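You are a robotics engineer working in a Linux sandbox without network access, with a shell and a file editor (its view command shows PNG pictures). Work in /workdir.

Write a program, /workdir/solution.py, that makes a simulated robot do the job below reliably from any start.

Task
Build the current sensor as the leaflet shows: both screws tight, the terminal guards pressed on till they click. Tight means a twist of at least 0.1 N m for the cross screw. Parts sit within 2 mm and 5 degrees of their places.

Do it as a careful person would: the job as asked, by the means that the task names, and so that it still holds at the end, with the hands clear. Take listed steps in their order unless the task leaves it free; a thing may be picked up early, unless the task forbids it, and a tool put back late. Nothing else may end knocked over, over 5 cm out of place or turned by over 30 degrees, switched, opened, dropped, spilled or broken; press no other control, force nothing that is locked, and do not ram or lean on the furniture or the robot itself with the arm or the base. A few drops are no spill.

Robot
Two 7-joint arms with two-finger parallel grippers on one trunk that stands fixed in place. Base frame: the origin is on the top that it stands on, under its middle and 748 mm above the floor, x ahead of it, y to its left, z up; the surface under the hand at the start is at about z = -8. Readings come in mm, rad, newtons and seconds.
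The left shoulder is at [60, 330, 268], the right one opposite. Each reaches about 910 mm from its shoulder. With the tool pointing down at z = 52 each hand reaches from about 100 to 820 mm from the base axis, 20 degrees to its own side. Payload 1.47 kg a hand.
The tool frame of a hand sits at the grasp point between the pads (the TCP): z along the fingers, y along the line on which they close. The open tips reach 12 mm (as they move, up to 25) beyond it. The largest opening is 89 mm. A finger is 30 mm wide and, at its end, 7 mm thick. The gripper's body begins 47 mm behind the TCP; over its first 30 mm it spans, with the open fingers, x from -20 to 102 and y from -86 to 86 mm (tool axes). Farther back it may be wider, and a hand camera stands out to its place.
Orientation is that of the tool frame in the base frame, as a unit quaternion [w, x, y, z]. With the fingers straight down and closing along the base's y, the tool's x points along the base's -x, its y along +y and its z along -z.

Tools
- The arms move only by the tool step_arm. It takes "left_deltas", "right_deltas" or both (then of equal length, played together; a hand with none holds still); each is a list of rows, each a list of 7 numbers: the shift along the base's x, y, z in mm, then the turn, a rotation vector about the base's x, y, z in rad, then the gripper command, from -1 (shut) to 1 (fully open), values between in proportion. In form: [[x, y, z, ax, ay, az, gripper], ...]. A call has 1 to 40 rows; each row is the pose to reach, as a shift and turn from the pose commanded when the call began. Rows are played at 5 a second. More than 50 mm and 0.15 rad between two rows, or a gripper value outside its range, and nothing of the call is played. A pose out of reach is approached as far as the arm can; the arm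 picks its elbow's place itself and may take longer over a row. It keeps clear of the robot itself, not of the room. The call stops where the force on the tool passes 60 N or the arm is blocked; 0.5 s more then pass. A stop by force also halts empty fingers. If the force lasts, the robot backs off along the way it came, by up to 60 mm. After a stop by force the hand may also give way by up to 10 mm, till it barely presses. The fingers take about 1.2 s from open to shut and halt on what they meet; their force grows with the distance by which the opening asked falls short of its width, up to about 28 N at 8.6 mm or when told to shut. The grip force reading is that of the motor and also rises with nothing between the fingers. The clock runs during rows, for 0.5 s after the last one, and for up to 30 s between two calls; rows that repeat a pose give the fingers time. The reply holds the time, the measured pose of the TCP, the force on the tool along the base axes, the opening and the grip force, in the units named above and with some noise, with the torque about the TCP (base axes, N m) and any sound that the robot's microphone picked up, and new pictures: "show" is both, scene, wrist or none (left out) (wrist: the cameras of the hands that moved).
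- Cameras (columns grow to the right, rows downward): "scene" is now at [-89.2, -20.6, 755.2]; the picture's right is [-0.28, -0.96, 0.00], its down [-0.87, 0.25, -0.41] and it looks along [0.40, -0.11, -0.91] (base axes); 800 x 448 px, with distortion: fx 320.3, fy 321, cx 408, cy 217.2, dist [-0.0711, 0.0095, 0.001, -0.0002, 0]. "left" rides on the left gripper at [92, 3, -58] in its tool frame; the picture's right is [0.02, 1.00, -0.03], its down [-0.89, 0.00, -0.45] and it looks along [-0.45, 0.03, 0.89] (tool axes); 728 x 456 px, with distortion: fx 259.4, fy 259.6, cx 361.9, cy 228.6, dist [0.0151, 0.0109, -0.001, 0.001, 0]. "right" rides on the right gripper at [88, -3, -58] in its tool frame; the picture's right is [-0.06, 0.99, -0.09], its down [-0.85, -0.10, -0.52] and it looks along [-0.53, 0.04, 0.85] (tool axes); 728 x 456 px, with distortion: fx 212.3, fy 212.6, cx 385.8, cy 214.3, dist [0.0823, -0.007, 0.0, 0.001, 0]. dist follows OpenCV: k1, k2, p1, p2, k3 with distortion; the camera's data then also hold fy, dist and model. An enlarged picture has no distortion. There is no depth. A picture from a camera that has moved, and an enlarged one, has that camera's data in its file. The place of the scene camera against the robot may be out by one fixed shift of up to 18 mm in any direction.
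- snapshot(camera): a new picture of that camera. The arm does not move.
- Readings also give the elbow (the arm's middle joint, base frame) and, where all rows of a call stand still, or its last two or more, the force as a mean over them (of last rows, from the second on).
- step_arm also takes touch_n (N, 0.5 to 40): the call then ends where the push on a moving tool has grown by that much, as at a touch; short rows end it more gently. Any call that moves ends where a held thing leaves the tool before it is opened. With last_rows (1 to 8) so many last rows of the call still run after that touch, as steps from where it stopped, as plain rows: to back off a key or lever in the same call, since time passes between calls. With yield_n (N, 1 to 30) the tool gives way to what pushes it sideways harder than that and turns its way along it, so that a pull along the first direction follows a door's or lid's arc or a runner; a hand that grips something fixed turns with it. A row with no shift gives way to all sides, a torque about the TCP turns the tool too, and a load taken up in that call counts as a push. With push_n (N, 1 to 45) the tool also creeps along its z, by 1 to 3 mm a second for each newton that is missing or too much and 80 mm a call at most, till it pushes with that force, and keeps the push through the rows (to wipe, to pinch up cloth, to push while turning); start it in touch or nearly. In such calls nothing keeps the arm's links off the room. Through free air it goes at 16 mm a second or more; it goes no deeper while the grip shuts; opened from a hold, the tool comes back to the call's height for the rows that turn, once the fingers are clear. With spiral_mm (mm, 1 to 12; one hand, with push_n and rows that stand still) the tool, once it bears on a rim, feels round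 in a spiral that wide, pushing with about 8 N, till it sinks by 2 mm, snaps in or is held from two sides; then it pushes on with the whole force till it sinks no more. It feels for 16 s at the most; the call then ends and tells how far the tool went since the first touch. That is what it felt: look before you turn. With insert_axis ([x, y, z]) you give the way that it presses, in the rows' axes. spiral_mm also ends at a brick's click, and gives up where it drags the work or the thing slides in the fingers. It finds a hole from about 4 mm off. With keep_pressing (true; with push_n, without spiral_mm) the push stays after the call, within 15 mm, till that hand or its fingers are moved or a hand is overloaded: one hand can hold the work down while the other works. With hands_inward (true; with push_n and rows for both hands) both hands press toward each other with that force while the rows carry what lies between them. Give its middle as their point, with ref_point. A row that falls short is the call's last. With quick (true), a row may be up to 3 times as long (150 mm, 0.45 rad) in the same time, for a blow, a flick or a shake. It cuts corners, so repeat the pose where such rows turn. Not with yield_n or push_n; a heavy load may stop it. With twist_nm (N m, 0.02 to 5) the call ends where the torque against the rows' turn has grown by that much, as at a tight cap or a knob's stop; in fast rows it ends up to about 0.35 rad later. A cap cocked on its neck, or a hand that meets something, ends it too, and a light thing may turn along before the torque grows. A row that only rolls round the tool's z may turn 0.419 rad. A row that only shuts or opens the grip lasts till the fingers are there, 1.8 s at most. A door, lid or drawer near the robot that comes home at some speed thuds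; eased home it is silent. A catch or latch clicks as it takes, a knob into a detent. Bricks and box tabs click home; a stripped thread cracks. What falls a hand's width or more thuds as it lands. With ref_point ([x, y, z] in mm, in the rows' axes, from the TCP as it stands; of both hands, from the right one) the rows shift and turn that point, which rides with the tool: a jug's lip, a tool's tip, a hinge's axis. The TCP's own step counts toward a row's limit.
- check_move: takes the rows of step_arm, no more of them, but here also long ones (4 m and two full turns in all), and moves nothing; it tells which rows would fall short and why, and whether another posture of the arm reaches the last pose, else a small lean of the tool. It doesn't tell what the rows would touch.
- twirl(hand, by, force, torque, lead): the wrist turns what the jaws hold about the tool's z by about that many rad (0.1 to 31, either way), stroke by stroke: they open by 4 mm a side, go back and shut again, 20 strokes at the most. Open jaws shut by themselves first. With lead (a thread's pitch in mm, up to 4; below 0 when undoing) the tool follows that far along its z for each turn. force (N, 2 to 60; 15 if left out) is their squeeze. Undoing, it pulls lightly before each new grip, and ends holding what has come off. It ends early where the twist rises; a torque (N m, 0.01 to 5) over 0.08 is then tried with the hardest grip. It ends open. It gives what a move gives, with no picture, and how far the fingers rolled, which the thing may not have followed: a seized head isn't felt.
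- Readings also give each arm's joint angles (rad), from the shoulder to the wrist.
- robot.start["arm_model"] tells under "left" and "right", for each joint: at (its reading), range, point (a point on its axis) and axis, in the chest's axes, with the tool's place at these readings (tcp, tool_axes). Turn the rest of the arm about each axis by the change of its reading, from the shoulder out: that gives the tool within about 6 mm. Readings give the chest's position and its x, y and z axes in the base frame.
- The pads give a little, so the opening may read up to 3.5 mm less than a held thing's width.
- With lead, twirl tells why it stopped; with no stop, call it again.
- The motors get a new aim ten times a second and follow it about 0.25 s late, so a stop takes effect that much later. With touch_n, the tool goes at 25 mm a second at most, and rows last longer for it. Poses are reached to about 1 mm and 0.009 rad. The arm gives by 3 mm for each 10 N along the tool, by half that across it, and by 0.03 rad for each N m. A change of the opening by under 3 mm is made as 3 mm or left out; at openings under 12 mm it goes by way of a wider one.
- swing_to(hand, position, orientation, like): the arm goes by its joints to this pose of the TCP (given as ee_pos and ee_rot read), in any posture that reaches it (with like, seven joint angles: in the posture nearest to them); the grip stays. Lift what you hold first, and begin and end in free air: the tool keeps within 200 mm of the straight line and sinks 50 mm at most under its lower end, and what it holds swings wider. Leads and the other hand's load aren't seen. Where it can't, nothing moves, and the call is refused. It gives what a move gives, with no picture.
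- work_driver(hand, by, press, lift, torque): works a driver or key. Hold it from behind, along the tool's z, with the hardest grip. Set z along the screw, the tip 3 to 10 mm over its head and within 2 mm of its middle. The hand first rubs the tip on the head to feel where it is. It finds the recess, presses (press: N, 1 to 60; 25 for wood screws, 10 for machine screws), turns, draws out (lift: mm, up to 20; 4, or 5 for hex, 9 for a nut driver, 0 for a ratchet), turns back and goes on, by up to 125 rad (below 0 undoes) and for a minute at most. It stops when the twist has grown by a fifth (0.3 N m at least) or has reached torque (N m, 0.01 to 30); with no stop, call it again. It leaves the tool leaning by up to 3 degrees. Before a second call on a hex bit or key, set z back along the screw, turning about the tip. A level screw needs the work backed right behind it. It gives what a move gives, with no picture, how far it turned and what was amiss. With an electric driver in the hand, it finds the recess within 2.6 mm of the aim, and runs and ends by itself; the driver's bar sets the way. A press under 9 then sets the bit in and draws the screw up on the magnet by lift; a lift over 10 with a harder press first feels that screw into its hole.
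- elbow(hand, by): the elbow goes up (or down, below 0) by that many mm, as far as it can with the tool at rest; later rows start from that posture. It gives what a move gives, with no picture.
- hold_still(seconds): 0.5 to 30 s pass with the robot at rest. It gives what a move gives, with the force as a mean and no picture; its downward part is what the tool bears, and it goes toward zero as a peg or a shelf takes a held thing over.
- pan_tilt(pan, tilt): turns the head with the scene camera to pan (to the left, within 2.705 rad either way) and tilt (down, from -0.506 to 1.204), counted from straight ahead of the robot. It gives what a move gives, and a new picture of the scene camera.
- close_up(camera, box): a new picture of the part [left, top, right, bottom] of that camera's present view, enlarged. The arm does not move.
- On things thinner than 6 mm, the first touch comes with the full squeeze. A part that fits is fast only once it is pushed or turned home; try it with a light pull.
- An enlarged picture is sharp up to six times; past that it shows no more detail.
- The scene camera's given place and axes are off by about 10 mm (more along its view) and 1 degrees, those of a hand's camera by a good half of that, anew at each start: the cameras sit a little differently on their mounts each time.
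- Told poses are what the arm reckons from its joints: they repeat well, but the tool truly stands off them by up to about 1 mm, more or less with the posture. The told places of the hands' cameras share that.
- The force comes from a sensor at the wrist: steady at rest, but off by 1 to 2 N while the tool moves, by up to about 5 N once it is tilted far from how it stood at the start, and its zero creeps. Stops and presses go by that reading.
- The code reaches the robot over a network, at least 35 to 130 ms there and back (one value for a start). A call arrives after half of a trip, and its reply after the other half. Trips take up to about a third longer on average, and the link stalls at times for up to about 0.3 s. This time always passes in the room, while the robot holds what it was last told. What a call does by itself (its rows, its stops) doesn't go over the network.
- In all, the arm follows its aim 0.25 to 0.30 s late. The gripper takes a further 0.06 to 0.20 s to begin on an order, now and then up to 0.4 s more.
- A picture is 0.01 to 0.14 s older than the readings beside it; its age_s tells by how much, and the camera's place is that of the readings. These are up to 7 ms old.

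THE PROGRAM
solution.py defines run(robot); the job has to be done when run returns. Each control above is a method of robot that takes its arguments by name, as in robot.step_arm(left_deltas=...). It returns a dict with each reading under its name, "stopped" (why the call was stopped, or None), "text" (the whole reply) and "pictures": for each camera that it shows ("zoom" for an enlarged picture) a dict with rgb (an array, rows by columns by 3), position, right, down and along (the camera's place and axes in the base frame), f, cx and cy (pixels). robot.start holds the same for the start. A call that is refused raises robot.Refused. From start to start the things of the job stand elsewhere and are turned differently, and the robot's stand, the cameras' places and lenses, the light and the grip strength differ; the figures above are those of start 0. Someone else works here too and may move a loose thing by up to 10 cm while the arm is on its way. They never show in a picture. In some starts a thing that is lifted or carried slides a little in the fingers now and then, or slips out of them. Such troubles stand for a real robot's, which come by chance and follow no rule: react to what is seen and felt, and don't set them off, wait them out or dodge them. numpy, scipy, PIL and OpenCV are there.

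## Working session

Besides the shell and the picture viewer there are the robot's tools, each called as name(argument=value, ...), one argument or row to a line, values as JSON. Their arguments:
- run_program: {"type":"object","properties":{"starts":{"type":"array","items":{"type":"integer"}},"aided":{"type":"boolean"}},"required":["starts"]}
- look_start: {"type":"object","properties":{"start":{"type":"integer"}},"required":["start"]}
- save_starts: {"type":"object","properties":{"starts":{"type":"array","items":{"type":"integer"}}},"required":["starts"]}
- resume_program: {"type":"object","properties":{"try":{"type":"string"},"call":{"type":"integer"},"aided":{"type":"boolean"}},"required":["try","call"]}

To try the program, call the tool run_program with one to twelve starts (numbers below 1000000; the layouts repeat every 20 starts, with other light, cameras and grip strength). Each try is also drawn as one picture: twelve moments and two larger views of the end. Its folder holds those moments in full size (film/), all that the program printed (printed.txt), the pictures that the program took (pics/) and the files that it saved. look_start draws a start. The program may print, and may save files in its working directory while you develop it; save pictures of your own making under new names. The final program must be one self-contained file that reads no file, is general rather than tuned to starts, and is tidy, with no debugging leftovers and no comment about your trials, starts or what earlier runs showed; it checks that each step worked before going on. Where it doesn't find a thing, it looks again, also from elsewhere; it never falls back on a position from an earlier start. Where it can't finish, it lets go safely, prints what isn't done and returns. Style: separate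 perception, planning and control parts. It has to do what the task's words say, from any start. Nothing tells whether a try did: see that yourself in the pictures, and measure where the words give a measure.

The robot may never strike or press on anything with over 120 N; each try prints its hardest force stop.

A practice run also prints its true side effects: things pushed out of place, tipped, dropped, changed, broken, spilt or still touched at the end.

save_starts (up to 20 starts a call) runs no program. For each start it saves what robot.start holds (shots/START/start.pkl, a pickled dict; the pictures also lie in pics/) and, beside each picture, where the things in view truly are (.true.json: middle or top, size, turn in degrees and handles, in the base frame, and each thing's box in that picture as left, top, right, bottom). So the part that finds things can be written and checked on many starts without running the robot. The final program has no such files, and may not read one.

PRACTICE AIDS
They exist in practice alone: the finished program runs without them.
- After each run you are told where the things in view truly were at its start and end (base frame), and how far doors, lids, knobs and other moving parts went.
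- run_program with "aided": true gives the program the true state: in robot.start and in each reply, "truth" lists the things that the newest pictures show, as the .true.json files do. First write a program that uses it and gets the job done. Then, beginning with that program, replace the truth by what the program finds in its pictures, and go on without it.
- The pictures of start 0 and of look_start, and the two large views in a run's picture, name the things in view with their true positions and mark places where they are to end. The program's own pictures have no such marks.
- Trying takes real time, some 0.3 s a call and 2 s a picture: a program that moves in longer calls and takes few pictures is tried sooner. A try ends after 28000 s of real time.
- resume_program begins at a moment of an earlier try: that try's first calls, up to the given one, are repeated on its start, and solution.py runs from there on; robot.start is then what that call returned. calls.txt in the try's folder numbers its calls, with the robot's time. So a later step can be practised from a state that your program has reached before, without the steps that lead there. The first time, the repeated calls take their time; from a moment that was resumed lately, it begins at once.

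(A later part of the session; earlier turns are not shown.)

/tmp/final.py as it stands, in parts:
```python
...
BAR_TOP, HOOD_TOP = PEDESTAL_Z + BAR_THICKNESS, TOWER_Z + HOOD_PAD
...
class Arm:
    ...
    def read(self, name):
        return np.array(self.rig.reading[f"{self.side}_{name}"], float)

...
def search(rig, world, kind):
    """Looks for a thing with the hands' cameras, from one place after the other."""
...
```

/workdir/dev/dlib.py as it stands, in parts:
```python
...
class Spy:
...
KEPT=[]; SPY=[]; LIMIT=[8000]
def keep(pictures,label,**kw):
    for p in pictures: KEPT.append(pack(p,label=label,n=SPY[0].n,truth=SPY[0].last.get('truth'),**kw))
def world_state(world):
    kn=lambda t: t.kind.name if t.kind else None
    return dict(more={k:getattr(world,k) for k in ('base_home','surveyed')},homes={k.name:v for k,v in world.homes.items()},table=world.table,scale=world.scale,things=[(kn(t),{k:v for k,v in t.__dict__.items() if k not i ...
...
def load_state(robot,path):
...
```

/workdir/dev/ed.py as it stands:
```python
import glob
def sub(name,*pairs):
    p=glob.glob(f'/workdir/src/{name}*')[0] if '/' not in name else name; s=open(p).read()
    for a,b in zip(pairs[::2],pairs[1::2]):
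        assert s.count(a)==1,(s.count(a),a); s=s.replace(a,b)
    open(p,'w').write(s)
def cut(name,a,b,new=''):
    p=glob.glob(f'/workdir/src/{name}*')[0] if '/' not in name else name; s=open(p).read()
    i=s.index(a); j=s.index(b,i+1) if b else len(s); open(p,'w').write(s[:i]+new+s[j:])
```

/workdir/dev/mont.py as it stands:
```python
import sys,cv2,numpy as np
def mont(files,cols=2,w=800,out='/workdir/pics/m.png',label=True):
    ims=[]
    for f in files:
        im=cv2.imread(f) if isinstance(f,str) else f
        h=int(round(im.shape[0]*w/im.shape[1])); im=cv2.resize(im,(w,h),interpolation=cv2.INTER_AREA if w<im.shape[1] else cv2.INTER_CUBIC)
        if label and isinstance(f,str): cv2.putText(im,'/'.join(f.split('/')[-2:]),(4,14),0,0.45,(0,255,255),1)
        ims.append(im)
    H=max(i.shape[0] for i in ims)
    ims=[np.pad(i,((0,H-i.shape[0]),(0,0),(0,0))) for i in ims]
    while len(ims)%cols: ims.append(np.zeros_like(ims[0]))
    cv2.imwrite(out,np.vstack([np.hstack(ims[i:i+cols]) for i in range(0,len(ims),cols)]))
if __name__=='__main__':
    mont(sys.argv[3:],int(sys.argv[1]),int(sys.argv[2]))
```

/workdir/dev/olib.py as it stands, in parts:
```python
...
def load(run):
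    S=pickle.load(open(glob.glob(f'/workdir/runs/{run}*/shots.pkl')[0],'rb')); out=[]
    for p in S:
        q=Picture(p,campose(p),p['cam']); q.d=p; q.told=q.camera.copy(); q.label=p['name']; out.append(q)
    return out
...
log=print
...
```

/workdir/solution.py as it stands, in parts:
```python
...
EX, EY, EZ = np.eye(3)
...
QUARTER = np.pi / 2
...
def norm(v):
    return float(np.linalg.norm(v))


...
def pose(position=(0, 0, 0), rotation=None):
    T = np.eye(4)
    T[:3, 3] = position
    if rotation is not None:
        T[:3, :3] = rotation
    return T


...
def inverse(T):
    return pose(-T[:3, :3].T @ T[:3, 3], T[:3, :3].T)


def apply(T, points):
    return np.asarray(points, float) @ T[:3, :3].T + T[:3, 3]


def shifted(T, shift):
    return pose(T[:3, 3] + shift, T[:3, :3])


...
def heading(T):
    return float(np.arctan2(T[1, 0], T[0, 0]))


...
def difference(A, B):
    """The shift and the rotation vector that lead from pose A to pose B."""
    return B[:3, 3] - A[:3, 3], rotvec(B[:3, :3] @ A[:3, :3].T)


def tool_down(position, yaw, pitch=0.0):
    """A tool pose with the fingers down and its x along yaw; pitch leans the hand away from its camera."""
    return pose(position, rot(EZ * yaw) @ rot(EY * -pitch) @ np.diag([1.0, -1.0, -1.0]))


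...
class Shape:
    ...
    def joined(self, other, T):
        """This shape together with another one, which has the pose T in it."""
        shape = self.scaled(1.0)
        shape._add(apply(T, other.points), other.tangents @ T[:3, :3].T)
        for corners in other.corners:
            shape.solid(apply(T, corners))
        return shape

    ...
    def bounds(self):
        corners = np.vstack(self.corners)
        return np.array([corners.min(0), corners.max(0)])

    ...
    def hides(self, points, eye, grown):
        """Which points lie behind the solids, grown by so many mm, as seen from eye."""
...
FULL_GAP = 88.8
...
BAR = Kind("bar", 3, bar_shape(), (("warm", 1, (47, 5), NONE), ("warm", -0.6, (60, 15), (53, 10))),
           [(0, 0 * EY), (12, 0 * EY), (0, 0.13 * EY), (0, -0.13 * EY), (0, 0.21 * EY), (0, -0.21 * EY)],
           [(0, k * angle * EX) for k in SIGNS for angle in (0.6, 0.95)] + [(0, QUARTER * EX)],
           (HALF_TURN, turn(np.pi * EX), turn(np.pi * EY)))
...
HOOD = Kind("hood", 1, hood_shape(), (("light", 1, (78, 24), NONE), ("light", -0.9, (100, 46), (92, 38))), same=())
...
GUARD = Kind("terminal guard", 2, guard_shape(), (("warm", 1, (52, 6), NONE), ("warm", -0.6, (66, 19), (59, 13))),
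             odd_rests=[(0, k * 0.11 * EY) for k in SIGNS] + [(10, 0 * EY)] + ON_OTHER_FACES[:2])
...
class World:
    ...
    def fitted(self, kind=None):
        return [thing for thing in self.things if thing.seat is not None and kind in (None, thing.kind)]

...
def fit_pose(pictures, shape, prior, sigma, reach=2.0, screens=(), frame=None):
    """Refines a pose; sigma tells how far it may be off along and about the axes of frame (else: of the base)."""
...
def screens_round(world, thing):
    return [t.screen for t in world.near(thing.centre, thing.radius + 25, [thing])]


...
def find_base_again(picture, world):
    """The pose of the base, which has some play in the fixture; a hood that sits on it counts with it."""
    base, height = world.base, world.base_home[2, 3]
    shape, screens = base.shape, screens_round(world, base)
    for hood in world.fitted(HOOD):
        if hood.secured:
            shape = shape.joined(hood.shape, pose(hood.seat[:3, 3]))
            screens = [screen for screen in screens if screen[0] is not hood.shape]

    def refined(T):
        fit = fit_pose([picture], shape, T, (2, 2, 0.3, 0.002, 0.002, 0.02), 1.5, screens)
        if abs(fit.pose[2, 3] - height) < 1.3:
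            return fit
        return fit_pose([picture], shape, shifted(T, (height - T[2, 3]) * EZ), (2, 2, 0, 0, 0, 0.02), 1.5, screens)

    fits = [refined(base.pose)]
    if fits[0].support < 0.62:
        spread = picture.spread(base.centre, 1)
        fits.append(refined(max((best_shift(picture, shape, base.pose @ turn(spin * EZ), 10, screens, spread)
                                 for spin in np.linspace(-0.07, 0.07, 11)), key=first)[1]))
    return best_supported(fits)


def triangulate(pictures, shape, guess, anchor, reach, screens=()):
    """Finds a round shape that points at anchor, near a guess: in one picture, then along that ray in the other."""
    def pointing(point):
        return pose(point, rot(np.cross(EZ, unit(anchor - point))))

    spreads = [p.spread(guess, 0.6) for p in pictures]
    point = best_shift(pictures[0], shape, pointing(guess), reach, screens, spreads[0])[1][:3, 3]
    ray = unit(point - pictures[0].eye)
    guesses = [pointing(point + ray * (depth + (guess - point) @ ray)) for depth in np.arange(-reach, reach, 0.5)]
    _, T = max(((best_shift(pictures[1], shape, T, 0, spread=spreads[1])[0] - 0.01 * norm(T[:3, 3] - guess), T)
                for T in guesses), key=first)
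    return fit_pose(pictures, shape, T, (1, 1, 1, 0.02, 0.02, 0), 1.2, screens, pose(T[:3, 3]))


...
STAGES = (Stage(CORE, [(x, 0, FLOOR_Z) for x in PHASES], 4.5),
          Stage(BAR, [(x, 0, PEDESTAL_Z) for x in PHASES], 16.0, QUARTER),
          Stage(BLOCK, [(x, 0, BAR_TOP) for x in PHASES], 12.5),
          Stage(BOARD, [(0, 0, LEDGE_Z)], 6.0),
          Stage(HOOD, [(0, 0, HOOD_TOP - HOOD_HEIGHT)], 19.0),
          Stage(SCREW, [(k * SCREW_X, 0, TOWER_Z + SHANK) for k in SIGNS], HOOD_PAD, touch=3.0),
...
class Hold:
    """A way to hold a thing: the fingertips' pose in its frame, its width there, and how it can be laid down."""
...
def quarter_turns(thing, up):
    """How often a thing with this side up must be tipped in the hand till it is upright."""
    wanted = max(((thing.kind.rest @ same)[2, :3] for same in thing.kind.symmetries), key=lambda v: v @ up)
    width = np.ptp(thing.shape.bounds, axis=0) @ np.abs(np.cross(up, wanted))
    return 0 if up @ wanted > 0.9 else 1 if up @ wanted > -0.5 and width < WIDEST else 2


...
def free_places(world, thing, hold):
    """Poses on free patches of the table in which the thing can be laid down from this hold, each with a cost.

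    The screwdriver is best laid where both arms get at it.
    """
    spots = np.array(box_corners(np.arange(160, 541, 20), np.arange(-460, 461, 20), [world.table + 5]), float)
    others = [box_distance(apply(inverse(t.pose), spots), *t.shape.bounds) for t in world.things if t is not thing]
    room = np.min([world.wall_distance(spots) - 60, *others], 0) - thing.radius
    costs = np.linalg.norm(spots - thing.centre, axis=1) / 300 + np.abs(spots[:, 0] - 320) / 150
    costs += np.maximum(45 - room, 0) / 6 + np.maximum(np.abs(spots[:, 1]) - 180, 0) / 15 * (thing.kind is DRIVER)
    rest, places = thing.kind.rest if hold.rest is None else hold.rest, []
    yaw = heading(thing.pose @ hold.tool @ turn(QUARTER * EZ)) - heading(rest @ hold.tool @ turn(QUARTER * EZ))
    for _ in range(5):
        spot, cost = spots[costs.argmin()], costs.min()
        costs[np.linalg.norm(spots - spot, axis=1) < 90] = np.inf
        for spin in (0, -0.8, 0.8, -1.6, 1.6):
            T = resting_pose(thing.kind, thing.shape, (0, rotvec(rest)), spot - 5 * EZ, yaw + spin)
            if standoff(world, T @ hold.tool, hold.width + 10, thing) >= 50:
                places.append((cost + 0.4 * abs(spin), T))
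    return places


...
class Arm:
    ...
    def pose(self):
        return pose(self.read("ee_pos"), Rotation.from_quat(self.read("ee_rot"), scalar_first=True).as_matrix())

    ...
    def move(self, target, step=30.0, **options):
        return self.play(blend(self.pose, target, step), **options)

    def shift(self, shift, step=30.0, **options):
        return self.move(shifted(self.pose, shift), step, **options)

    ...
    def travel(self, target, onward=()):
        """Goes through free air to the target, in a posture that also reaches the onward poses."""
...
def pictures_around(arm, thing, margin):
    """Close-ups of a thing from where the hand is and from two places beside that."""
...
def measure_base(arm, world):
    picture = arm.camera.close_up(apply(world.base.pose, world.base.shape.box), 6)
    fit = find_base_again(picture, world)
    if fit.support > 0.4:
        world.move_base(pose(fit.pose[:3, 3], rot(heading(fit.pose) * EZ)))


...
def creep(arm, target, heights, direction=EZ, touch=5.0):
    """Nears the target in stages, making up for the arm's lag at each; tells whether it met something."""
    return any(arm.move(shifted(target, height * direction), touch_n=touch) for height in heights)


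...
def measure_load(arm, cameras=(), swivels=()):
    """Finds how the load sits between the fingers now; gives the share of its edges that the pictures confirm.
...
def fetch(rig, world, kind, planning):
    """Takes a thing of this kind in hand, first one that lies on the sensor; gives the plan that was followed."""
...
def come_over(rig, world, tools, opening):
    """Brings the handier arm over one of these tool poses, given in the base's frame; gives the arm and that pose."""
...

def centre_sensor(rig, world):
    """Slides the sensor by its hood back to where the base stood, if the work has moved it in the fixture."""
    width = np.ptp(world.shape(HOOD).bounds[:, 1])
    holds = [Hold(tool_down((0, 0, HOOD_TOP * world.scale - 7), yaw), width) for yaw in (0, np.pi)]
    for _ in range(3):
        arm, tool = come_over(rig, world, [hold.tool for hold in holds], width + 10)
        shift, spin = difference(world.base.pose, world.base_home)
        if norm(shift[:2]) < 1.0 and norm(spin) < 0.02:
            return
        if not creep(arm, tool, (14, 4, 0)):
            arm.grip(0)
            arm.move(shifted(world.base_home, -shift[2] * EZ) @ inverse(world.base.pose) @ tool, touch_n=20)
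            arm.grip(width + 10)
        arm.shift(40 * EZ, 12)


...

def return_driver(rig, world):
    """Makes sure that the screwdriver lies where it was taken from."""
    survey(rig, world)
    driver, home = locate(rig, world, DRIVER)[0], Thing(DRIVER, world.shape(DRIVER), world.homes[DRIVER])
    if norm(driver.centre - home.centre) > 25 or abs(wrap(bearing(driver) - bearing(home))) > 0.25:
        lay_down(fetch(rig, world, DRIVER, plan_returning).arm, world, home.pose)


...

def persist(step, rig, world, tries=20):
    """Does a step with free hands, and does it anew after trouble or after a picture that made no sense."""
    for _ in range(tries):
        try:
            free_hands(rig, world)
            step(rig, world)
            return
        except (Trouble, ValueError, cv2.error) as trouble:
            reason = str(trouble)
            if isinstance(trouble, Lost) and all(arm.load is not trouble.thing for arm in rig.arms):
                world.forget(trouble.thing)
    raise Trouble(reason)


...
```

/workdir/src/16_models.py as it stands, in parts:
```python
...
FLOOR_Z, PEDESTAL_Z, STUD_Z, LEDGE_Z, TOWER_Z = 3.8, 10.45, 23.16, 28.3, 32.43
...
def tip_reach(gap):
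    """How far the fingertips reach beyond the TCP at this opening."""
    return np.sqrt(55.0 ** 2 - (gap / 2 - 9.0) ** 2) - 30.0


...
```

```bash
cd /workdir && grep -n "STUD_Z\|GUARD_HEIGHT\|HOOD_PAD\|TOWER_Z\|STUD_Y" src/16_models.py | head; grep -n "def guard_shape" -A16 src/16_models.py; grep -n "def base_shape" -A32 src/16_models.py; grep -n "def hood_shape" -A16 src/16_models.py; cat > dev/t44.py <<'E'
# guard insertion: finger tip height over the hood top
exec(open('/workdir/dev/olib.py').read())
import re
for d in sorted(glob.glob('/workdir/runs/0[456]*')):
    if not os.path.exists(d+'/log.txt'): continue
    L=open(d+'/log.txt').read().split('\n'); on=False; out=[]
    st=sorted(glob.glob(d+'/state_*'))
    try: s=pickle.load(open(st[0],'rb'))['scale']
    except Exception: continue
    side='?'
    for i,l in enumerate(L):
        if l.startswith('====='): on='guard' in l
        if l.startswith('plan '): side=l[5]
        if on and l.startswith('crept'):
            v=[float(x) for x in re.findall(r'-?\d+\.\d*',l)]
            nxt=[x for x in L[i+1:i+9]]
            held=next((x for x in L[i::-1] if x.startswith('held')),'')
            hz=float(re.findall(r'-?\d+\.\d*',held)[-1])
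            g=[re.search(r' g(\d+\.\d)',x) for x in nxt if 'step_arm' in x and '2x[' in x]
            g=[m[1] for m in g if m]
            e=-v[2]+hz+(STUD_Z-2-HOOD_TOP)*s-tip_reach(12.5)
            out.append(f"{side}{e:.1f}({np.hypot(*v[:2]):.1f}){'' if g and g[-1]=='0.0' else '*' if g else '-'}")
        if on and l.startswith('guard height'): out.append('|'+l.split()[2][0]+'%.1f |'%float(l.split()[3]))
    if out: print(os.path.basename(d)[:3],d.split('start')[1],'%.3f'%s,' '.join(out)[:260])
E
python3 dev/t44.py
```

```text
4:PITCH, STUD_Y, PIN, SCREW_X = 42.52, 41.6, (21.26, 14.18), 70.4
5:FLOOR_Z, PEDESTAL_Z, STUD_Z, LEDGE_Z, TOWER_Z = 3.8, 10.45, 23.16, 28.3, 32.43
6:BAR_THICKNESS, GUARD_HEIGHT, HOOD_HEIGHT, HOOD_WALL, HOOD_PAD = 3.75, 13.23, 21.6, 2.84, 5.65
21:            s.cylinder(x, k * STUD_Y, PEDESTAL_Z + 4, STUD_Z - 1, 2.82, edges="s")
22:            s.circle(x, k * STUD_Y, STUD_Z, 1.89)
26:        s.prism(rectangle(7.12, 23.26, k * SCREW_X, 0, 1.9), FLOOR_Z, TOWER_Z, "ts")
28:        s.circle(k * SCREW_X, 0, TOWER_Z - 0.6, 2.9)
65:            s.circle(k * STUD_Y, 0, z, 3.1)
99:        s.prism(rectangle(8.7, y, k * (x - 8.7)), HOOD_HEIGHT - HOOD_PAD, HOOD_HEIGHT, "")
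108:    top = lifted(rectangle(54.3, 6.4), GUARD_HEIGHT - 0.2)
106:def guard_shape():
107-    s = Shape(1.5)
108-    top = lifted(rectangle(54.3, 6.4), GUARD_HEIGHT - 0.2)
109-    s.solid([*lifted(rectangle(54.8, 6.6), 9.45), *top])
110-    s.loop(top)
111-    s.prism(rectangle(54.8, 6.55, chamfer=1.85), 0, 9.45, "bs")
112-    for x in (-PITCH, 0, PITCH):
113-        s.circle(x, 0, 0, 3.25)
114-    return s
115-
116-
117-def screw_shape():
118-    """The origin lies under the head, z points from the tip to the head."""
119-    s = Shape(0.6)
120-    s.cylinder(0, 0, 0, HEAD_HEIGHT - 1, HEAD_RADIUS, edges="sb")
121-    s.cylinder(0, 0, HEAD_HEIGHT - 1, HEAD_HEIGHT, HEAD_RADIUS, 4.07, edges="t")
122-    s.cylinder(0, 0, 1 - SHANK, 0, 2.79, edges="s")
13:def base_shape():
14-    s = Shape(2.5)
15-    s.prism(rectangle(81.2, 49.08), 0, FLOOR_Z, "t")
16-    for x in (-PITCH, 0, PITCH):
17-        s.loop(lifted(rectangle(17.05, 10.73, x), 7.93))
18-        s.loop(lifted(rectangle(15.3, 8.75, x), 7.93))
19-        for k in SIGNS:
20-            s.prism(rectangle(8.34, 7.89, x, k * 40.21), FLOOR_Z, PEDESTAL_Z, "ts")
21-            s.cylinder(x, k * STUD_Y, PEDESTAL_Z + 4, STUD_Z - 1, 2.82, edges="s")
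22-            s.circle(x, k * STUD_Y, STUD_Z, 1.89)
23-    for k in SIGNS:
24-        s.cylinder(k * PIN[0], PIN[1], FLOOR_Z, LEDGE_Z, 3.73)
25-        s.cylinder(k * PIN[0], PIN[1], LEDGE_Z, 33.0, 1.86, edges="s")
26-        s.prism(rectangle(7.12, 23.26, k * SCREW_X, 0, 1.9), FLOOR_Z, TOWER_Z, "ts")
27-        s.prism(rectangle(1.79, 20.69, k * 61.48), FLOOR_Z, LEDGE_Z, "ts")
28-        s.circle(k * SCREW_X, 0, TOWER_Z - 0.6, 2.9)
29-    return s
30-
31-
32-def fixture_shape():
33-    """The blue plate with its frame; the origin lies on the plate, under the base."""
34-    s = Shape(4.0)
35-    x, y = 87.55, 53.45
36-    s.prism(rectangle(x + 24.5, y + 12.5), -PLATE_THICKNESS, 0, "t")
37-    s.loop(lifted(rectangle(x, y), 4.55))
38-    s.loop(lifted(rectangle(x + 8.82, y + 8.82, chamfer=3.08), 4.55))
39-    for k in SIGNS:
40-        s.prism(rectangle(4.4, y + 5.7, k * (x + 4.41)), 0, 4.55, "")
41-        s.prism(rectangle(x + 5.7, 4.4, 0, k * (y + 4.41)), 0, 4.55, "")
42-        for j in SIGNS:
43-            s.cylinder(k * (x + 16.79), j * (y + 0.67), 0, 2.62, 4.38, edges="t")
44-    return s
45-
91:def hood_shape():
92-    s = Shape(2.5)
93-    x, y = 80.83, 26.5
94-    s.prism(rectangle(x, y), HOOD_HEIGHT - HOOD_WALL, HOOD_HEIGHT, "t")
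95-    s.circle(0, CONNECTOR_Y, HOOD_HEIGHT, 8.34)
96-    for k in SIGNS:
97-        s.circle(k * SCREW_X, 0, HOOD_HEIGHT, 3.27)
98-        s.prism(rectangle(x, HOOD_WALL / 2, 0, k * (y - HOOD_WALL / 2)), 0, HOOD_HEIGHT, "")
99-        s.prism(rectangle(8.7, y, k * (x - 8.7)), HOOD_HEIGHT - HOOD_PAD, HOOD_HEIGHT, "")
100-        s.line((-x, k * y, 0), (x, k * y, 0))
101-        for j in SIGNS:
102-            s.line((j * x, k * y, 0), (j * x, k * y, HOOD_HEIGHT))
103-    return s
104-
105-
106-def guard_shape():
107-    s = Shape(1.5)
042 134 1.000 l-8.3(0.3) |T1.1 | l-8.2(0.1) |T0.6 |
042 135 1.059 l-8.3(0.2) |T1.1 | l-8.1(0.9) |T1.3 |
042 138 1.038 l-7.5(0.3) |T0.8 | r-6.1(0.7)* r-6.5(1.0)* r-6.7(1.2) |T0.9 |
042 139 1.020 l-8.2(0.8) |T0.9 | r-6.5(0.4) |T1.5 |
042 143 0.990 l-6.9(0.5) |T1.6 | l-8.5(0.2) |T1.1 |
042 148 1.009 l-8.2(0.5) |T1.5 | l-8.0(0.6) |T1.3 |
042 164 1.042 r-8.2(0.3) |T1.1 | r-7.8(0.7) |T1.4 |
042 190 1.058 l-7.2(0.4) |T0.4 | l-7.7(0.6) |T0.5 |
046 140 1.017 l-8.3(0.3) |T1.3 | l-6.6(0.6) |T1.2 |
046 141 1.042 l-7.1(0.6) |T0.7 | r-8.4(0.3) |T1.4 |
046 142 0.985 r-8.3(0.2) |T1.5 | l-8.4(0.4) |T1.3 |
046 145 1.051 l-8.2(0.5) |T1.6 | r-7.9(0.2)- r-7.8(0.6)- r-8.0(1.2)- r-7.9(1.0)- r-7.6(0.8)- r-7.7(0.5)- r-8.0(1.9)- r-8.0(1.6)- r-8.1(1.5)- r-8.1(1.4)- r-6.6(1.1)- r-6.9(0.5)* r-6.5(0.5)- r-7.9(1.9) |T0.7 |
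046 147 1.033 r-8.3(0.5) |T0.5 | l-8.4(0.7) |T1.6 |
046 149 0.980 l-7.5(0.3) |T1.9 | r-6.9(0.9) |T1.8 |
046 156 1.051 l-4.3(0.6)- l-4.0(0.6)- l-4.3(0.3)- l-5.5(1.0)- l-4.3(2.1)- l-5.0(1.3)- l-5.2(1.6)- l-5.7(1.0)- l-5.6(0.5)- l-5.0(0.9)- r-8.5(0.5) |T1.3 | l-6.7(0.3)* l-6.3(0.3)* l-7.9(1.0)* l-7.5(0.4)* l-7.6(1.0) |T1.4 |
046 166 1.007 l-7.4(0.3) |T2.1 | r-7.4(0.2) |T0.5 |
046 172 0.996 l-8.0(0.8) |T0.9 | r-8.4(0.2) |T0.7 |
046 184 1.041 l-7.9(0.4) |T1.1 | r-6.7(0.6) |T0.4 |
050 200 1.017 l-8.0(0.1) |T0.6 | l-6.7(0.3) |T1.5 |
050 203 0.990 l-6.7(0.7) |T1.9 | r-8.2(0.5) |T1.6 |
050 206 1.006 l-7.2(0.5)* l-7.9(0.5) |T0.9 | r-8.4(0.5) |T1.4 |
050 208 1.009 l-6.1(0.1) |T1.4 | r-8.2(0.3) |T0.7 |
050 210 1.058 l-7.5(0.5) |T0.9 | l-6.0(0.2) |T0.5 |
050 211 1.000 l-8.0(0.2) |T1.5 | l-8.3(0.3) |T3.0 |
050 213 1.036 r-7.4(0.4) |T1.5 | r-6.6(0.3)* r-6.5(0.7)* r-8.4(0.8) |T1.2 |
050 215 1.059 l-7.5(0.8) |T0.4 | l-8.0(0.1) |T1.5 |
050 217 1.035 r-6.8(0.9) |T0.8 | r-7.0(0.6) |T0.1 |
050 218 1.037 l-8.7(0.4) |T0.4 | r-8.3(0.3) |T-0.3 |
050 219 1.020 l-6.5(0.6)* l-7.8(0.3) |T0.8 | r-8.5(0.6) |T1.2 |
063 319 1.021 l-8.2(0.3) |T0.5 | r-6.2(0.5) |T1.0 |
063 324 1.041 l-7.9(0.8) |T0.4 | l-8.4(0.3) |T0.9 |
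063 327 1.033 r-8.7(0.1) |T0.8 | l-8.5(0.5) |T1.1 |
063 334 1.000 l-7.4(0.6) |T0.6 | l-8.2(0.4) |T1.1 |
063 352 0.995 l-7.9(1.2)* l-7.2(0.2) |T0.5 | r-8.1(0.4) |T1.0 |
063 368 1.009 l-6.6(0.5) |T2.2 | r-8.3(0.5) |T1.1 |
063 378 1.039 l-6.8(0.0) |T1.5 | r-8.3(0.5) |T1.8 |
063 405 1.049 l-8.5(0.4) |T1.3 | r-7.6(0.5) |T0.7 |
063 409 0.980 l-8.5(0.4) |T1.3 | l-6.0(0.9) |F-3.4 | l-4.9(0.5)* l-5.2(1.0)* l-5.1(1.5)* l-4.9(0.5)* l-4.7(1.1) |F-3.1 |
063 437 1.036 r-8.4(0.4) |T0.8 | r-7.9(0.6)* r-5.3(0.4) |T1.3 |
063 441 1.041 l-5.5(0.3) |T1.1 | r-8.6(0.3) |T1.0 |
063 494 1.000 l-8.4(0.7) |T1.0 | l-8.4(0.1) |T0.9 |
```

```bash
cd /workdir && cat dev/main1.py dev/dlib.py; sed -n 95,305p src/50_control.py; grep -n "def hand_boxes" -B8 -A22 src/16_models.py
```

```text
exec(open('/workdir/dev/dlib.py').read())
RESUME=None
def run(robot):
    robot=Spy(robot); SPY.append(robot); todo=list(steps())
    if RESUME: rig,world=load_state(robot,glob.glob('/workdir/runs/%s*/state_%d.pkl'%RESUME)[0]); todo=todo[1:]
    else: world=World(); rig=Rig(robot,world)
    try: build(rig,world,todo); finish(rig,world)
    except Exception: log(traceback.format_exc()); print('CRASHED')
    log('END real',round(time.time()-robot.t0),'cpu',round(time.process_time()),'left',[n for n,_ in todo]); pickle.dump(KEPT,open('kept.pkl','wb'))
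# development harness: loads src, logs calls, keeps pictures
import builtins,glob,os,pickle,time,traceback,sys
for _f in sorted(glob.glob('/workdir/src/[0-9]*.py')): exec(compile(open(_f).read(),_f,'exec'))
np.set_printoptions(precision=2,suppress=True,linewidth=220)
_log=open('log.txt','w')
def log(*a): builtins.print(*a,file=_log,flush=True)
class Spy:
    def __init__(s,robot): s._r=robot; s.start=robot.start; s.Refused=robot.Refused; s.n=0; s.truth={}; s.t0=time.time()
    def __getattr__(s,name):
        f=getattr(s._r,name)
        def g(**kw):
            if time.time()-s.t0>LIMIT[0]: raise TimeoutError('real time')
            s.n+=1; side='left' if 'left_deltas' in kw else 'right' if 'right_deltas' in kw else kw.get('hand')
            short={k:(f'{len(v)}x{np.array(v[-1])}' if k.endswith('deltas') else np.array(v) if isinstance(v,list) else v) for k,v in kw.items() if k!='orientation'}
            short=' '.join(f'{k}={v}' for k,v in short.items())
            try: r=f(**kw)
            except s.Refused as e: log(f'  #{s.n} {name} {short} REFUSED {e}'); raise
            if name=='check_move': log(f'  #{s.n} {name} {short} {r["text"][:200]}')
            elif side and 't' in r:
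                extra=r['text'].split('head pan, tilt')[-1].split('\n',1)[1:]
                log(f'  #{s.n} t{r["t"]} {name} {short} -> {r[side+"_ee_pos"]} F{r[side+"_ft_force"]} M{r[side+"_moment"]} g{r[side+"_finger_gap"]}', np.array(r[side+'_joint angles']) if name=='swing_to' or len(kw.get(side+'_deltas',()))>5 else '', ' | '.join(extra).replace('\n',' | ').replace('the force on the tool changed by as much as was asked; the commanded pose now lies on the row\'s line, as far along as the tool got','TOUCH')[:400],*[f'{k}={r[k]}' for k in r if 'sound' in k or 'heard' in k])
            else: log(f'  #{s.n} {name} {short}')
            s.last=r
            return r
        return g
def stash(p):
    os.makedirs('kept',exist_ok=True); path=os.path.abspath(f'kept/{len(KEPT)}.jpg'); cv2.imwrite(path,p.rgb[:,:,::-1],[cv2.IMWRITE_JPEG_QUALITY,97,cv2.IMWRITE_JPEG_SAMPLING_FACTOR,cv2.IMWRITE_JPEG_SAMPLING_FACTOR_444]); return path
def pack(p,**kw): return dict(rgb=stash(p),f=p.focal[0],fy=p.focal[1],cx=p.centre[0],cy=p.centre[1],dist=p.dist,camera=p.camera,name=p.name,hands=[(sh.gap,T) for sh,T in p.screens],**kw)
KEPT=[]; SPY=[]; LIMIT=[8000]
def keep(pictures,label,**kw):
    for p in pictures: KEPT.append(pack(p,label=label,n=SPY[0].n,truth=SPY[0].last.get('truth'),**kw))
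def world_state(world):
    kn=lambda t: t.kind.name if t.kind else None
    return dict(more={k:getattr(world,k) for k in ('base_home','surveyed')},homes={k.name:v for k,v in world.homes.items()},table=world.table,scale=world.scale,things=[(kn(t),{k:v for k,v in t.__dict__.items() if k not in('kind','shape')}) for t in world.things])
def save_state(rig,world,name):
    st=dict(n=SPY[0].n,backdrop=world.backdrop.__dict__,**world_state(world),
      cams=[(c.told,c.error) for c in (rig.scene,*[a.camera for a in rig.arms])],opening=[a.opening for a in rig.arms],start={k:v for k,v in SPY[0].start.items()})
    pickle.dump(st,open(f'state_{name}.pkl','wb'))
def load_state(robot,path):
    st=pickle.load(open(path,'rb')); now=robot.start; robot.start=st['start']; robot.n=st['n']; world=World(); rig=Rig(robot,world)
    world.__dict__.update(st.get('more',{})); world.table=st['table']; world.resize(st['scale']); world.backdrop.__dict__.update(st['backdrop'])
    for i,(k,d) in enumerate(st['things']):
        if i>1: kind=next(x for x in KINDS if x.name==k); world.things.append(Thing(kind,world.shape(kind),None))
        world.things[i].__dict__.update(d)
    world.homes={k:st['homes'][k.name] for k in KINDS if k.name in st['homes']}
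    for c,(t,e) in zip((rig.scene,*[a.camera for a in rig.arms]),st['cams']): c.told,c.error=t,e
    for a,o in zip(rig.arms,st['opening']): a.opening=o
    rig.call('hold_still',seconds=0.5)
    return rig,world

    def mosaic(self, points, zoom):
        """One large picture of the area that these points cover, pieced together from enlarged ones."""
        pixels = self.lens.pixels(apply(inverse(self.carrier @ self.mount), points))
        pixels = pixels[self.lens.contains(pixels)]
        tile, low, high = self.lens.size / zoom, pixels.min(0), pixels.max(0)
        counts = np.ceil((high - low + 1) / (0.85 * tile))
        cell = (high - low + 1) / counts
        tiles = [self.part(low + (index + 0.5) * cell, zoom) for index in np.unique((pixels - low) // cell, axis=0)]
        return pieced(tiles, self.whole())


class Arm:
    """One arm with its gripper, its camera and what it holds."""

    def __init__(self, rig, side, world):
        self.rig, self.side, self.world = rig, side, world
        self.camera = Camera(rig, side, rig.reading["pictures"][side], self)
        self._planner = Planner(Chain(rig.reading, side), world)
        self.opening = FULL_GAP
        self.load = self.load_pose = self.hold = None

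    def read(self, name):
        return np.array(self.rig.reading[f"{self.side}_{name}"], float)

    @property
    def pose(self):
        return pose(self.read("ee_pos"), Rotation.from_quat(self.read("ee_rot"), scalar_first=True).as_matrix())

    @property
    def joints(self):
        return self.read("joint angles")

    @property
    def gap(self):
        return float(self.read("finger_gap"))

    @property
    def other(self):
        return next(arm for arm in self.rig.arms if arm is not self)

    @property
    def body(self):
        """The arm and its load as balls."""
        balls = self._planner.body(self.joints)
        if self.load:
            centres = apply(self.pose @ self.load_pose, np.linspace(*self.load.shape.bounds, 6))
            balls = np.vstack([balls, np.column_stack([centres, np.full(6, 30)])])
        return balls

    @property
    def planner(self):
        """The arm's planner for the present opening and load and for where the other arm is."""
        planner = self._planner.holding(self.gap, self.load, self.load_pose)
        planner.other = self.other.body
        return planner

    @property
    def lone_planner(self):
        """The arm's planner for when the other arm is parked."""
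        planner, other = self.planner, self.other._planner
        planner.other = other.body(other.home_posture) + (0, 0, 0, 15)
        return planner

    def rows(self, poses, start):
        """The rows for these poses, in the whole steps in which the arm moves."""
        rows, spin = [], np.zeros(3)
        for T in poses:
            shift, short = difference(start, T)
            shift, short = shift.round(), short * (np.abs(short) > 0.0055)
            alike = short + 2 * np.pi * np.outer((0, -1, 1), unit(short))
            spin = alike[np.linalg.norm(alike - spin, axis=1).argmin()]
            rows.append([*shift.tolist(), *spin.tolist(), float(np.clip(2 * self.opening / FULL_GAP - 1, -1, 1))])
        return {f"{self.side}_deltas": rows}

    def play(self, poses, **options):
        """Moves through the poses, one row each; tells why it stopped early, or None."""
        start = self.pose
        for k in range(0, len(poses), 40):
            chunk = poses[k:k + 40]
            stopped = self.rig.call("step_arm", **self.rows(chunk, start), **options)["stopped"]
            self.check_load(stopped)
            if stopped:
                return stopped
            start = chunk[-1]
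        return None

    def check_load(self, stopped):
        if self.load and (self.gap < 1.5 or "left the tool" in (stopped or "")):
            thing, self.load = self.load, None
            thing.pose = self.pose @ self.load_pose
            raise Lost(thing, "has slipped out of the fingers")

    def move(self, target, step=30.0, **options):
        return self.play(blend(self.pose, target, step), **options)

    def shift(self, shift, step=30.0, **options):
        return self.move(shifted(self.pose, shift), step, **options)

    def rest(self, rows=2):
        self.play([self.pose] * rows)

    def grip(self, opening):
        if opening != self.opening:
            self.opening = opening
            self.rest()

    def release(self, spare):
        """Lets go of the load, with the fingers that much wider."""
        thing, self.load = self.load, None
        thing.pose = self.pose @ self.load_pose
        self.grip(max(self.hold.width + spare, 13))

    def reaches(self, poses):
        """Whether the robot itself finds all these poses in reach."""
        thinned = poses[::-1][::len(poses) // 40 + 1][::-1]
        try:
            return "fall short" not in self.rig.call("check_move", **self.rows(thinned, self.pose))["text"]
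        except Unreachable:
            return False

    def ways(self, target, ahead):
        """The ways that the arm can go from its posture to the target, with the strain from there on; best first."""
        planner = self.planner
        paths = [(planner.follow(self.joints, way + ahead), way) for way in planner.routes(self.pose, target)]
        return sorted(((planner.strain(path[len(way) - 1:]).max(), way) for path, way in paths if path is not None),
                      key=lambda option: option[0] + 0.05 * len(option[1]))

    def travel(self, target, onward=()):
        """Goes through free air to the target, in a posture that also reaches the onward poses."""
        planner = self.planner
        ahead = [T for a, b in zip([target, *onward], onward) for T in blend(a, b, 50, 0.25)]
        postures, strains = planner.postures([target, *ahead])
        bearable = np.inf if self.load else min(strains, default=np.inf) + 1.5
        for strain, way in self.ways(target, ahead):
            if strain < bearable + 3 * (len(way) < 8) and self.reaches(way + ahead):
                return self.pass_through(way)
        for posture in postures[np.argsort(strains + 0.2 * np.abs(postures - self.joints).sum(1))][:3]:
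            try:
                self.swing_above(target, posture)
            except Unreachable:
                continue
            way = blend(self.pose, target)
            if self.reaches(way + ahead):
                return self.pass_through(way)
        planner.setbacks.append((planner.HOPELESS, [*onward, target][0]))
        raise Unreachable(f"the {self.side} arm finds no way to {target[:3, 3].round()}")

    def pass_through(self, way):
        """Plays a planned way; a load is carried gently."""
        if self.load:
            way = [T for a, b in zip([self.pose, *way], way) for T in blend(a, b, 24, 0.146)]
        stopped = self.play(way)
        shift, spin = difference(self.pose, way[-1])
        if stopped or norm(shift) > 6 or norm(spin) > 0.05:
            self._planner.setbacks.append((3, way[-1]))
            raise Unreachable(f"the {self.side} arm did not get through: {stopped}")

    def airy(self, T, posture):
        """The way up from a pose to where the hand has room to swing, and the posture there."""
        planner, way = self.planner, [T]
        while planner.hand_room(way[-1])[0] < 70 and len(way) < 8 and way[-1][2, 3] < 400:
            path = planner.follow(posture, [shifted(way[-1], 25 * EZ)])
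            if path is None or np.diff(planner.hand_room([way[-1], shifted(way[-1], 25 * EZ)]))[0] < -1:
                break
            way, posture = way + [shifted(way[-1], 25 * EZ)], path[0]
        return way, posture

    def swing_above(self, target, posture):
        """Changes the posture by the joints and ends above the target."""
        way, _ = self.airy(self.pose, self.joints)
        if len(way) > 1:
            self.pass_through(way[1:])
        stations = self.planner.swings(self.joints, self.airy(target, posture)[1], self.rig.random)
        if stations is None:
            raise Unreachable(f"the {self.side} arm has no room to change its posture")
        for q in stations:
            self.swing(q)

    def swing(self, posture):
        """Goes to a posture by the joints; where that is refused, leads the tool along the same way."""
        count = int(np.abs(posture - self.joints).max() / 0.1) + 2
        way = self._planner.chain.forward(np.linspace(self.joints, posture, count))[0]
        quaternion = Rotation.from_matrix(way[-1, :3, :3]).as_quat(scalar_first=True)
        try:
            stopped = self.rig.call("swing_to", hand=self.side, position=way[-1, :3, 3].tolist(),
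                                    orientation=quaternion.tolist(), like=posture.tolist())["stopped"]
        except Unreachable:
            way = [T for a, b in zip([self.pose, *way[1:]], way[1:]) for T in blend(a, b)]
            if not self.reaches(way):
                raise
            stopped = self.play(way)
            log('swing by rows', posture, self.joints)  # DEV
        self.check_load(stopped)
        if stopped:
            raise Trouble(f"the {self.side} arm was stopped: {stopped}")

    def park(self):
        """Takes the arm up and aside, out of the other's way and out of the scene camera's view."""
        home = self._planner.home
        if norm(self.pose[:2, 3] - home[:2, 3]) > 10 or self.pose[2, 3] < home[2, 3] - 10:
            try:
                self.swing_above(home, self._planner.home_posture)
            except Unreachable:
                self.travel(home)

    def view(self, point, yaw, slant, distance):
        """The tool pose from which the camera looks at the point: from the side yaw, slant off the vertical."""
        mount = self.camera.mount
        T = tool_down((0, 0, 0), yaw, np.arctan2(-mount[0, 2], mount[2, 2]) - slant)
        return shifted(T, point + distance * rot(EZ * yaw) @ rot(EY * slant) @ EZ - T[:3, :3] @ mount[:3, 3])
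181-            s.line(a, b)
182-    return s
183-
184-
185-def box_corners(x, y, z):
186-    return list(itertools.product(x, y, z))
187-
188-
189:def hand_boxes(gap):
190-    """The gripper as boxes in the tool frame: finger plates, their backs, links, body and camera."""
191-    tip, boxes = tip_reach(gap), []
192-    for x, y, z in (((-16, 16), (0, 7), (tip - 40, tip)), ((-8, 8), (7, 13.5), (tip - 40, tip - 8)),
193-                    ((-15, 15), (1, 34), (-50, tip - 41))):
194-        boxes += [(x, sorted(k * (gap / 2 + v) for v in y), z) for k in SIGNS]
195-    width = 62 + 0.27 * gap
196-    return boxes + [((-22, 22), (-54, 54), (-80, -47)), ((-10, 10), (-width, width), (-90, -40)),
197-                    ((-40, 40), (-50, 50), (-165, -80)), ((66, 104), (-20, 20), (-96, -56))]
198-
199-
200-@functools.lru_cache(None)
201-def hand_shape(gap):
202-    s = Shape(fringe=0.7)
203-    s.gap = gap  # DEV
204-    for box in hand_boxes(gap):
205-        s.solid(box_corners(*box))
206-    return s
```

```bash
cd /workdir && cp -r src src_v3 2>/dev/null; cat > /tmp/e.py <<'E'
from ed import *
sub('28_','shape = shape.joined(hood.shape, pose(hood.seat[:3, 3]))','shape = shape.joined(hood.shape, hood.seat)',
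'''def triangulate(''','''def find_hood_seat(pictures, hood, world):
    """The pose of the hood on the base, where it has some play too; None if the pictures leave that in doubt."""
    shape, leeway = world.base.shape, (1, 1, 0, 0, 0, 0.01)
    for bar in world.fitted(BAR):
        shape = shape.joined(bar.shape, bar.seat)
    below = fit_pose(pictures, shape, world.base.pose, leeway, 1.5, [hood.screen, world.fixture.screen])
    above = fit_pose(pictures, *hood.screen, leeway, 1.5, screens_round(world, hood))
    seat = inverse(below.pose) @ above.pose
    log('hood seat', round(below.support, 2), round(above.support, 2), seat[:3, 3], round(1e3 * heading(seat)))  # DEV
    return seat if min(below.support, above.support) > 0.45 and norm(seat[:2, 3]) < 1.6 else None


def triangulate(''')
sub('65_','''def centre_sensor(rig, world):
    """Slides the sensor by its hood back to where the base stood, if the work has moved it in the fixture."""
    width = np.ptp(world.shape(HOOD).bounds[:, 1])
    holds = [Hold(tool_down((0, 0, HOOD_TOP * world.scale - 7), yaw), width) for yaw in (0, np.pi)]
    for _ in range(4):
        arm, tool = come_over(rig, world, [hold.tool for hold in holds], width + 10)
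''','''def gauge_hood(rig, world):
    """Measures how the screwed hood sits, so that it can stand for the base, which it hides."""
    hood = world.fitted(HOOD)[0]
    tools = [tool_down((0, 0, HOOD_TOP * world.scale + 40), yaw) for yaw in (0, np.pi)]
    arm, _ = come_over(rig, world, tools, FULL_GAP)
    pictures = pictures_around(arm, world.base, 6)
    keep(pictures, 'gauge', fit=world.base.pose, world=world_state(world))  # DEV
    seat = find_hood_seat(pictures, hood, world)
    hood.seat = hood.seat if seat is None else seat


def centre_sensor(rig, world):
    """Slides the sensor by its hood back to where the base stood, if the work has moved it in the fixture."""
    width = np.ptp(world.shape(HOOD).bounds[:, 1])
    holds = [Hold(tool_down((0, 0, HOOD_TOP * world.scale - 7), yaw), width) for yaw in (0, np.pi)]
    for _ in range(4):
        arm, tool = come_over(rig, world, [hold.tool for hold in holds], width + 10)
''')
sub('68_','''return_driver
''','''return_driver
            yield "measuring the hood", gauge_hood
''','tries=20','tries=30')
sub('44_','''    The screwdriver is best laid where both arms get at it.
''','''    The screwdriver is best laid where both arms get at it, a part that must be tipped again with its top turned away.
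''','''                places.append((cost + 0.4 * abs(spin), T))''','''                facing = max(-T[0, 2], 0) if quarter_turns(thing, T[2, :3]) else 0
                places.append((cost + 0.4 * abs(spin) + 3 * facing, T))''')
E
cd dev; PYTHONPATH=. python3 /tmp/e.py; cd ..; cat > dev/e8.py <<'E'
exec(open('/workdir/dev/dlib.py').read())
def probe(arm,seat,world,offsets):
    thing=arm.load
    def target(nudge=(0,0,0)): return world.base.pose @ shifted(seat, nudge) @ inverse(arm.load_pose)
    def state():
        rel=inverse(world.base.pose)@arm.pose@arm.load_pose
        e=apply(inverse(world.base.pose)@arm.pose,tip_reach(12.5)*EZ)[2]-HOOD_TOP*world.scale
        return rel[:3,3]-seat[:3,3],round(e,1)
    arm.travel(shifted(target(),40*EZ),[target()]); measure_load(arm); measure_base(arm,world); creep(arm,target(),(25,8))
    for o in offsets:
        measure_load(arm); measure_base(arm,world); n=np.array([*o,0.]); b0=world.base.pose; l0=arm.load_pose
        creep(arm,target(n),(5,3,0,-1.5),touch=5); a=state()
        if a[1]>-7.8 and a[0][2]>-1: arm.move(shifted(target(n),-5*EZ),1.0,touch_n=12)
        b=state(); measure_load(arm); c=state()
        log('PROBE',o,'crept',*a,'pushed',*b,'seen',c[0],'roll',(1e3*difference(l0,arm.load_pose)[1]).round())
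        arm.shift((7-c[0][2])*EZ,10)
def run(robot):
    robot=Spy(robot); SPY.append(robot)
    rig,world=load_state(robot,'/workdir/runs/063_start409/state_1090.pkl')
    try:
        hood=world.fitted(HOOD)[0]; s0=hood.seat
        for yaw in (0,np.pi,QUARTER,-QUARTER):
            try:
                arm,_=come_over(rig,world,[tool_down((0,0,HOOD_TOP*world.scale+40),yaw)],FULL_GAP)
                ps=pictures_around(arm,world.base,6); keep(ps,'gauge',fit=world.base.pose,world=world_state(world)); log('GAUGE',yaw,arm.side); find_hood_seat(ps,hood,world)
            except Trouble as t: log('no',yaw,t)
        gauge_hood(rig,world)
        stage=STAGES[-1]
        plan=fetch(rig,world,GUARD,functools.partial(plan_fitting,seat=stage.seat(1,world.scale)))
        seat=inverse(world.base.pose)@plan.place; log('SEAT',seat[:3,3],plan.arm.side)
        probe(plan.arm,seat,world,[(0,0),(0,0),(1,0),(-1,0),(0,1),(0,-1),(2,0),(-2,0),(0,1.7),(0,-1.5),(1,1),(-1,-1),(1,-1),(-1,1),(0,0)])
    except Exception: log(traceback.format_exc()); print('CRASHED')
    pickle.dump(KEPT,open('kept.pkl','wb'))
E
cp dev/e8.py solution.py; grep -n "=====" runs/063_start409/log.txt | sed -n 12,20p
```

```text
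870:===== sensing block call 625 real 1336
940:===== board call 679 real 1415
1000:===== hood call 723 real 1480
1126:===== screw call 820 real 1612
1210:===== screw call 886 real 2076
1289:===== tighten call 949 real 2518
1471:===== terminal guard call 1090 real 2825
1538:===== terminal guard call 1139 real 2921
1572:===== terminal guard call 1164 real 2961
```

resume_program(
  try="063_start409",
  call=1090,
)

```text
start 409: the program ran to its end; ended at 1584 s after 221 calls; force stops 0; side effects: cs guard0 is still touched; picture: runs/064_start409/film.png
truly, at the start (base frame, mm): steel core middle [298.0, 234.0, 10.0], turned -73.0 degrees; copper bar middle [308.0, 366.0, 1.0], turned -77.0 degrees; sensing block middle [198.0, 369.0, 6.0], turned 144.0 degrees; steel core middle [428.0, 419.0, 10.0], turned 142.0 degrees; copper bar middle [370.0, 304.0, 13.0], turned -88.0 degrees; sensing block middle [88.0, 122.0, 6.0], turned -179.0 degrees; steel core middle [213.0, -17.0, 10.0], turned 46.0 degrees; copper bar middle [366.0, 263.0, 13.0], turned -79.0 degrees; sensing block middle [9.0, 190.0, 6.0], turned -94.0 degrees; long circuit board middle [209.0, -265.0, 8.0], turned -165.0 degrees; sensor hood middle [469.0, -199.0, 10.0], turned 6.0 degrees; cross screw middle [220.0, 172.0, 3.0], turned 99.0 degrees; terminal guard middle [172.0, -151.0, 6.0], turned -165.0 degrees; terminal guard middle [141.0, -64.0, 6.0], turned 111.0 degrees; capacitor middle [544.0, 406.0, 22.0], turned -80.0 degrees; capacitor middle [539.0, 447.0, 22.0], turned -83.0 degrees
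truly, at the end (base frame, mm): steel core middle [314.0, 20.0, 24.0], turned -86.0 degrees; copper bar middle [311.0, 61.0, 21.0], turned -87.0 degrees; steel core middle [309.0, 102.0, 24.0], turned -86.0 degrees; copper bar middle [314.0, 19.0, 21.0], turned 93.0 degrees; copper bar middle [309.0, 102.0, 21.0], turned 93.0 degrees; long circuit board middle [303.0, 60.0, 47.0], turned -86.0 degrees; sensor hood middle [309.0, 75.0, 50.0], turned -87.0 degrees; cross screw middle [346.0, 6.0, 20.0], turned -47.0 degrees; terminal guard middle [355.0, 64.0, 42.0], turned 93.0 degrees; terminal guard middle [141.0, -64.0, 6.0], turned 111.0 degrees; current sensor base middle [312.0, 61.0, 25.0], turned -86.0 degrees; leaflet middle [605.0, 130.0, 136.0], turned -82.0 degrees; cross screwdriver middle [588.0, -120.0, 10.0], turned 156.0 degrees; capacitor middle [544.0, 406.0, 22.0], turned -80.0 degrees; capacitor middle [593.0, 414.0, 22.0], turned -81.0 degrees; capacitor middle [539.0, 447.0, 22.0], turned -83.0 degrees
```

```bash
cd /workdir; grep -E "GAUGE|hood seat|^no |SEAT|PROBE|Trace|Error" runs/064_start409/log.txt; grep -E "^base" runs/064_start409/log.txt | head -30
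```

```text
GAUGE 0 left
hood seat 0.54 0.26 [-0.3   0.94 16.14] -1
GAUGE 3.141592653589793 right
hood seat 0.56 0.2 [ 0.59  0.6  16.14] 1
GAUGE 1.5707963267948966 left
hood seat 0.41 0.15 [ 0.06  0.42 16.14] 4
GAUGE -1.5707963267948966 left
hood seat 0.45 0.14 [ 0.35 -0.3  16.14] 8
hood seat 0.59 0.25 [-0.05  0.96 16.14] -1
SEAT [ 0.   40.75 20.73] left
PROBE (0, 0) crept [ 0.21  0.3  10.33] 2.0 pushed [0.45 1.09 9.93] 1.6 seen [ 0.6   0.59 10.09] roll [ 1.  1. -0.]
PROBE (0, 0) crept [0.91 0.86 9.92] 1.6 pushed [1.17 3.32 9.42] 1.1 seen [1.4  3.46 9.32] roll [1. 3. 1.]
PROBE (1, 0) crept [1.85 4.5  9.05] 0.8 pushed [2.35 6.98 7.76] -0.5 seen [2.18 6.87 8.04] roll [-0. -0. -1.]
PROBE (-1, 0) crept [2.27 6.15 8.57] -0.1 pushed [2.52 8.88 6.58] -2.1 seen [2.72 9.24 6.85] roll [-0.  1.  1.]
PROBE (0, 1) crept [2.55 6.97 8.94] -0.1 pushed [ 2.31 10.65  6.17] -2.9 seen [ 1.29 10.94  5.9 ] roll [-0.  3.  0.]
PROBE (0, -1) crept [1.2  7.55 7.6 ] -1.6 pushed [1.54 9.38 5.9 ] -3.3 seen [1.21 9.97 5.5 ] roll [0. 1. 2.]
PROBE (2, 0) crept [1.43 8.58 6.58] -2.4 pushed [1.65 9.85 5.49] -3.5 seen [1.47 9.67 5.69] roll [-1. -1.  1.]
PROBE (-2, 0) crept [1.35 6.6  7.98] -1.1 pushed [1.27 8.94 5.99] -3.1 seen [1.6  8.96 5.86] roll [0. 1. 1.]
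PROBE (0, 1.7) crept [1.37 6.27 8.03] -1.0 pushed [1.99 9.34 5.94] -3.1 seen [1.89 9.44 5.9 ] roll [-0.  0.  0.]
PROBE (0, -1.5) crept [1.99 6.76 7.71] -1.2 pushed [1.79 8.51 6.43] -2.5 seen [2.   8.3  6.51] roll [ 0. -1.  0.]
PROBE (1, 1) crept [2.   7.1  7.41] -1.6 pushed [2.43 9.52 5.32] -3.7 seen [2.3  9.86 5.3 ] roll [ 0. -2. -0.]
PROBE (-1, -1) crept [0.01 1.07 2.5 ] -6.4 pushed [0.15 1.11 2.6 ] -6.3 seen [0.02 0.73 2.75] roll [ 2. -4.  1.]
PROBE (1, -1) crept [ 1.67 -0.    1.95] -6.5 pushed [2.23 0.22 1.75] -6.7 seen [2.25 0.09 1.56] roll [ 1. -7.  1.]
PROBE (-1, 1) crept [0.26 1.38 1.91] -6.2 pushed [0.33 1.42 1.61] -6.5 seen [0.02 0.97 1.86] roll [1. 2. 1.]
PROBE (0, 0) crept [-0.02  0.37  1.64] -6.3 pushed [0.14 0.31 1.54] -6.4 seen [-0.09  0.16  1.55] roll [ 1. -2. -1.]
base 0.51 [-1.48 -1.74  0.45] -6
base 0.51 [-0.35 -0.73  0.02] -1
base 0.33 [0.44 0.45 0.17] 3
base 0.34 [-0.14  0.53  0.22] 0
base 0.53 [0.4  0.71 0.19] 0
base 0.25 [0.48 0.22 0.24] -5
base 0.31 [-0.12  0.01  0.02] 0
base 0.32 [-0.55 -0.3  -0.01] -1
base 0.28 [-0.23 -0.03 -0.09] -6
base 0.28 [ 1.34 -0.29 -0.01] -5
base 0.24 [ 0.18 -0.58 -0.03] -2
base 0.23 [-0.01 -0.22 -0.04] -4
base 0.19 [-0.01 -0.4   0.29] 4
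base 0.31 [ 1.66 -0.36  0.1 ] -3
base 0.33 [ 0.86 -0.61 -0.11] -1
base 0.31 [ 1.02 -0.45 -0.08] -1
base 0.3 [-0.09 -0.73  0.06] 1
base 0.32 [-0.67 -0.74  0.16] 1
base 0.25 [-0.05 -0.24  0.08] 13
base 0.27 [-0.3  -0.43 -0.11] 16
base 0.21 [-0.27 -0.28  0.03] 6
```

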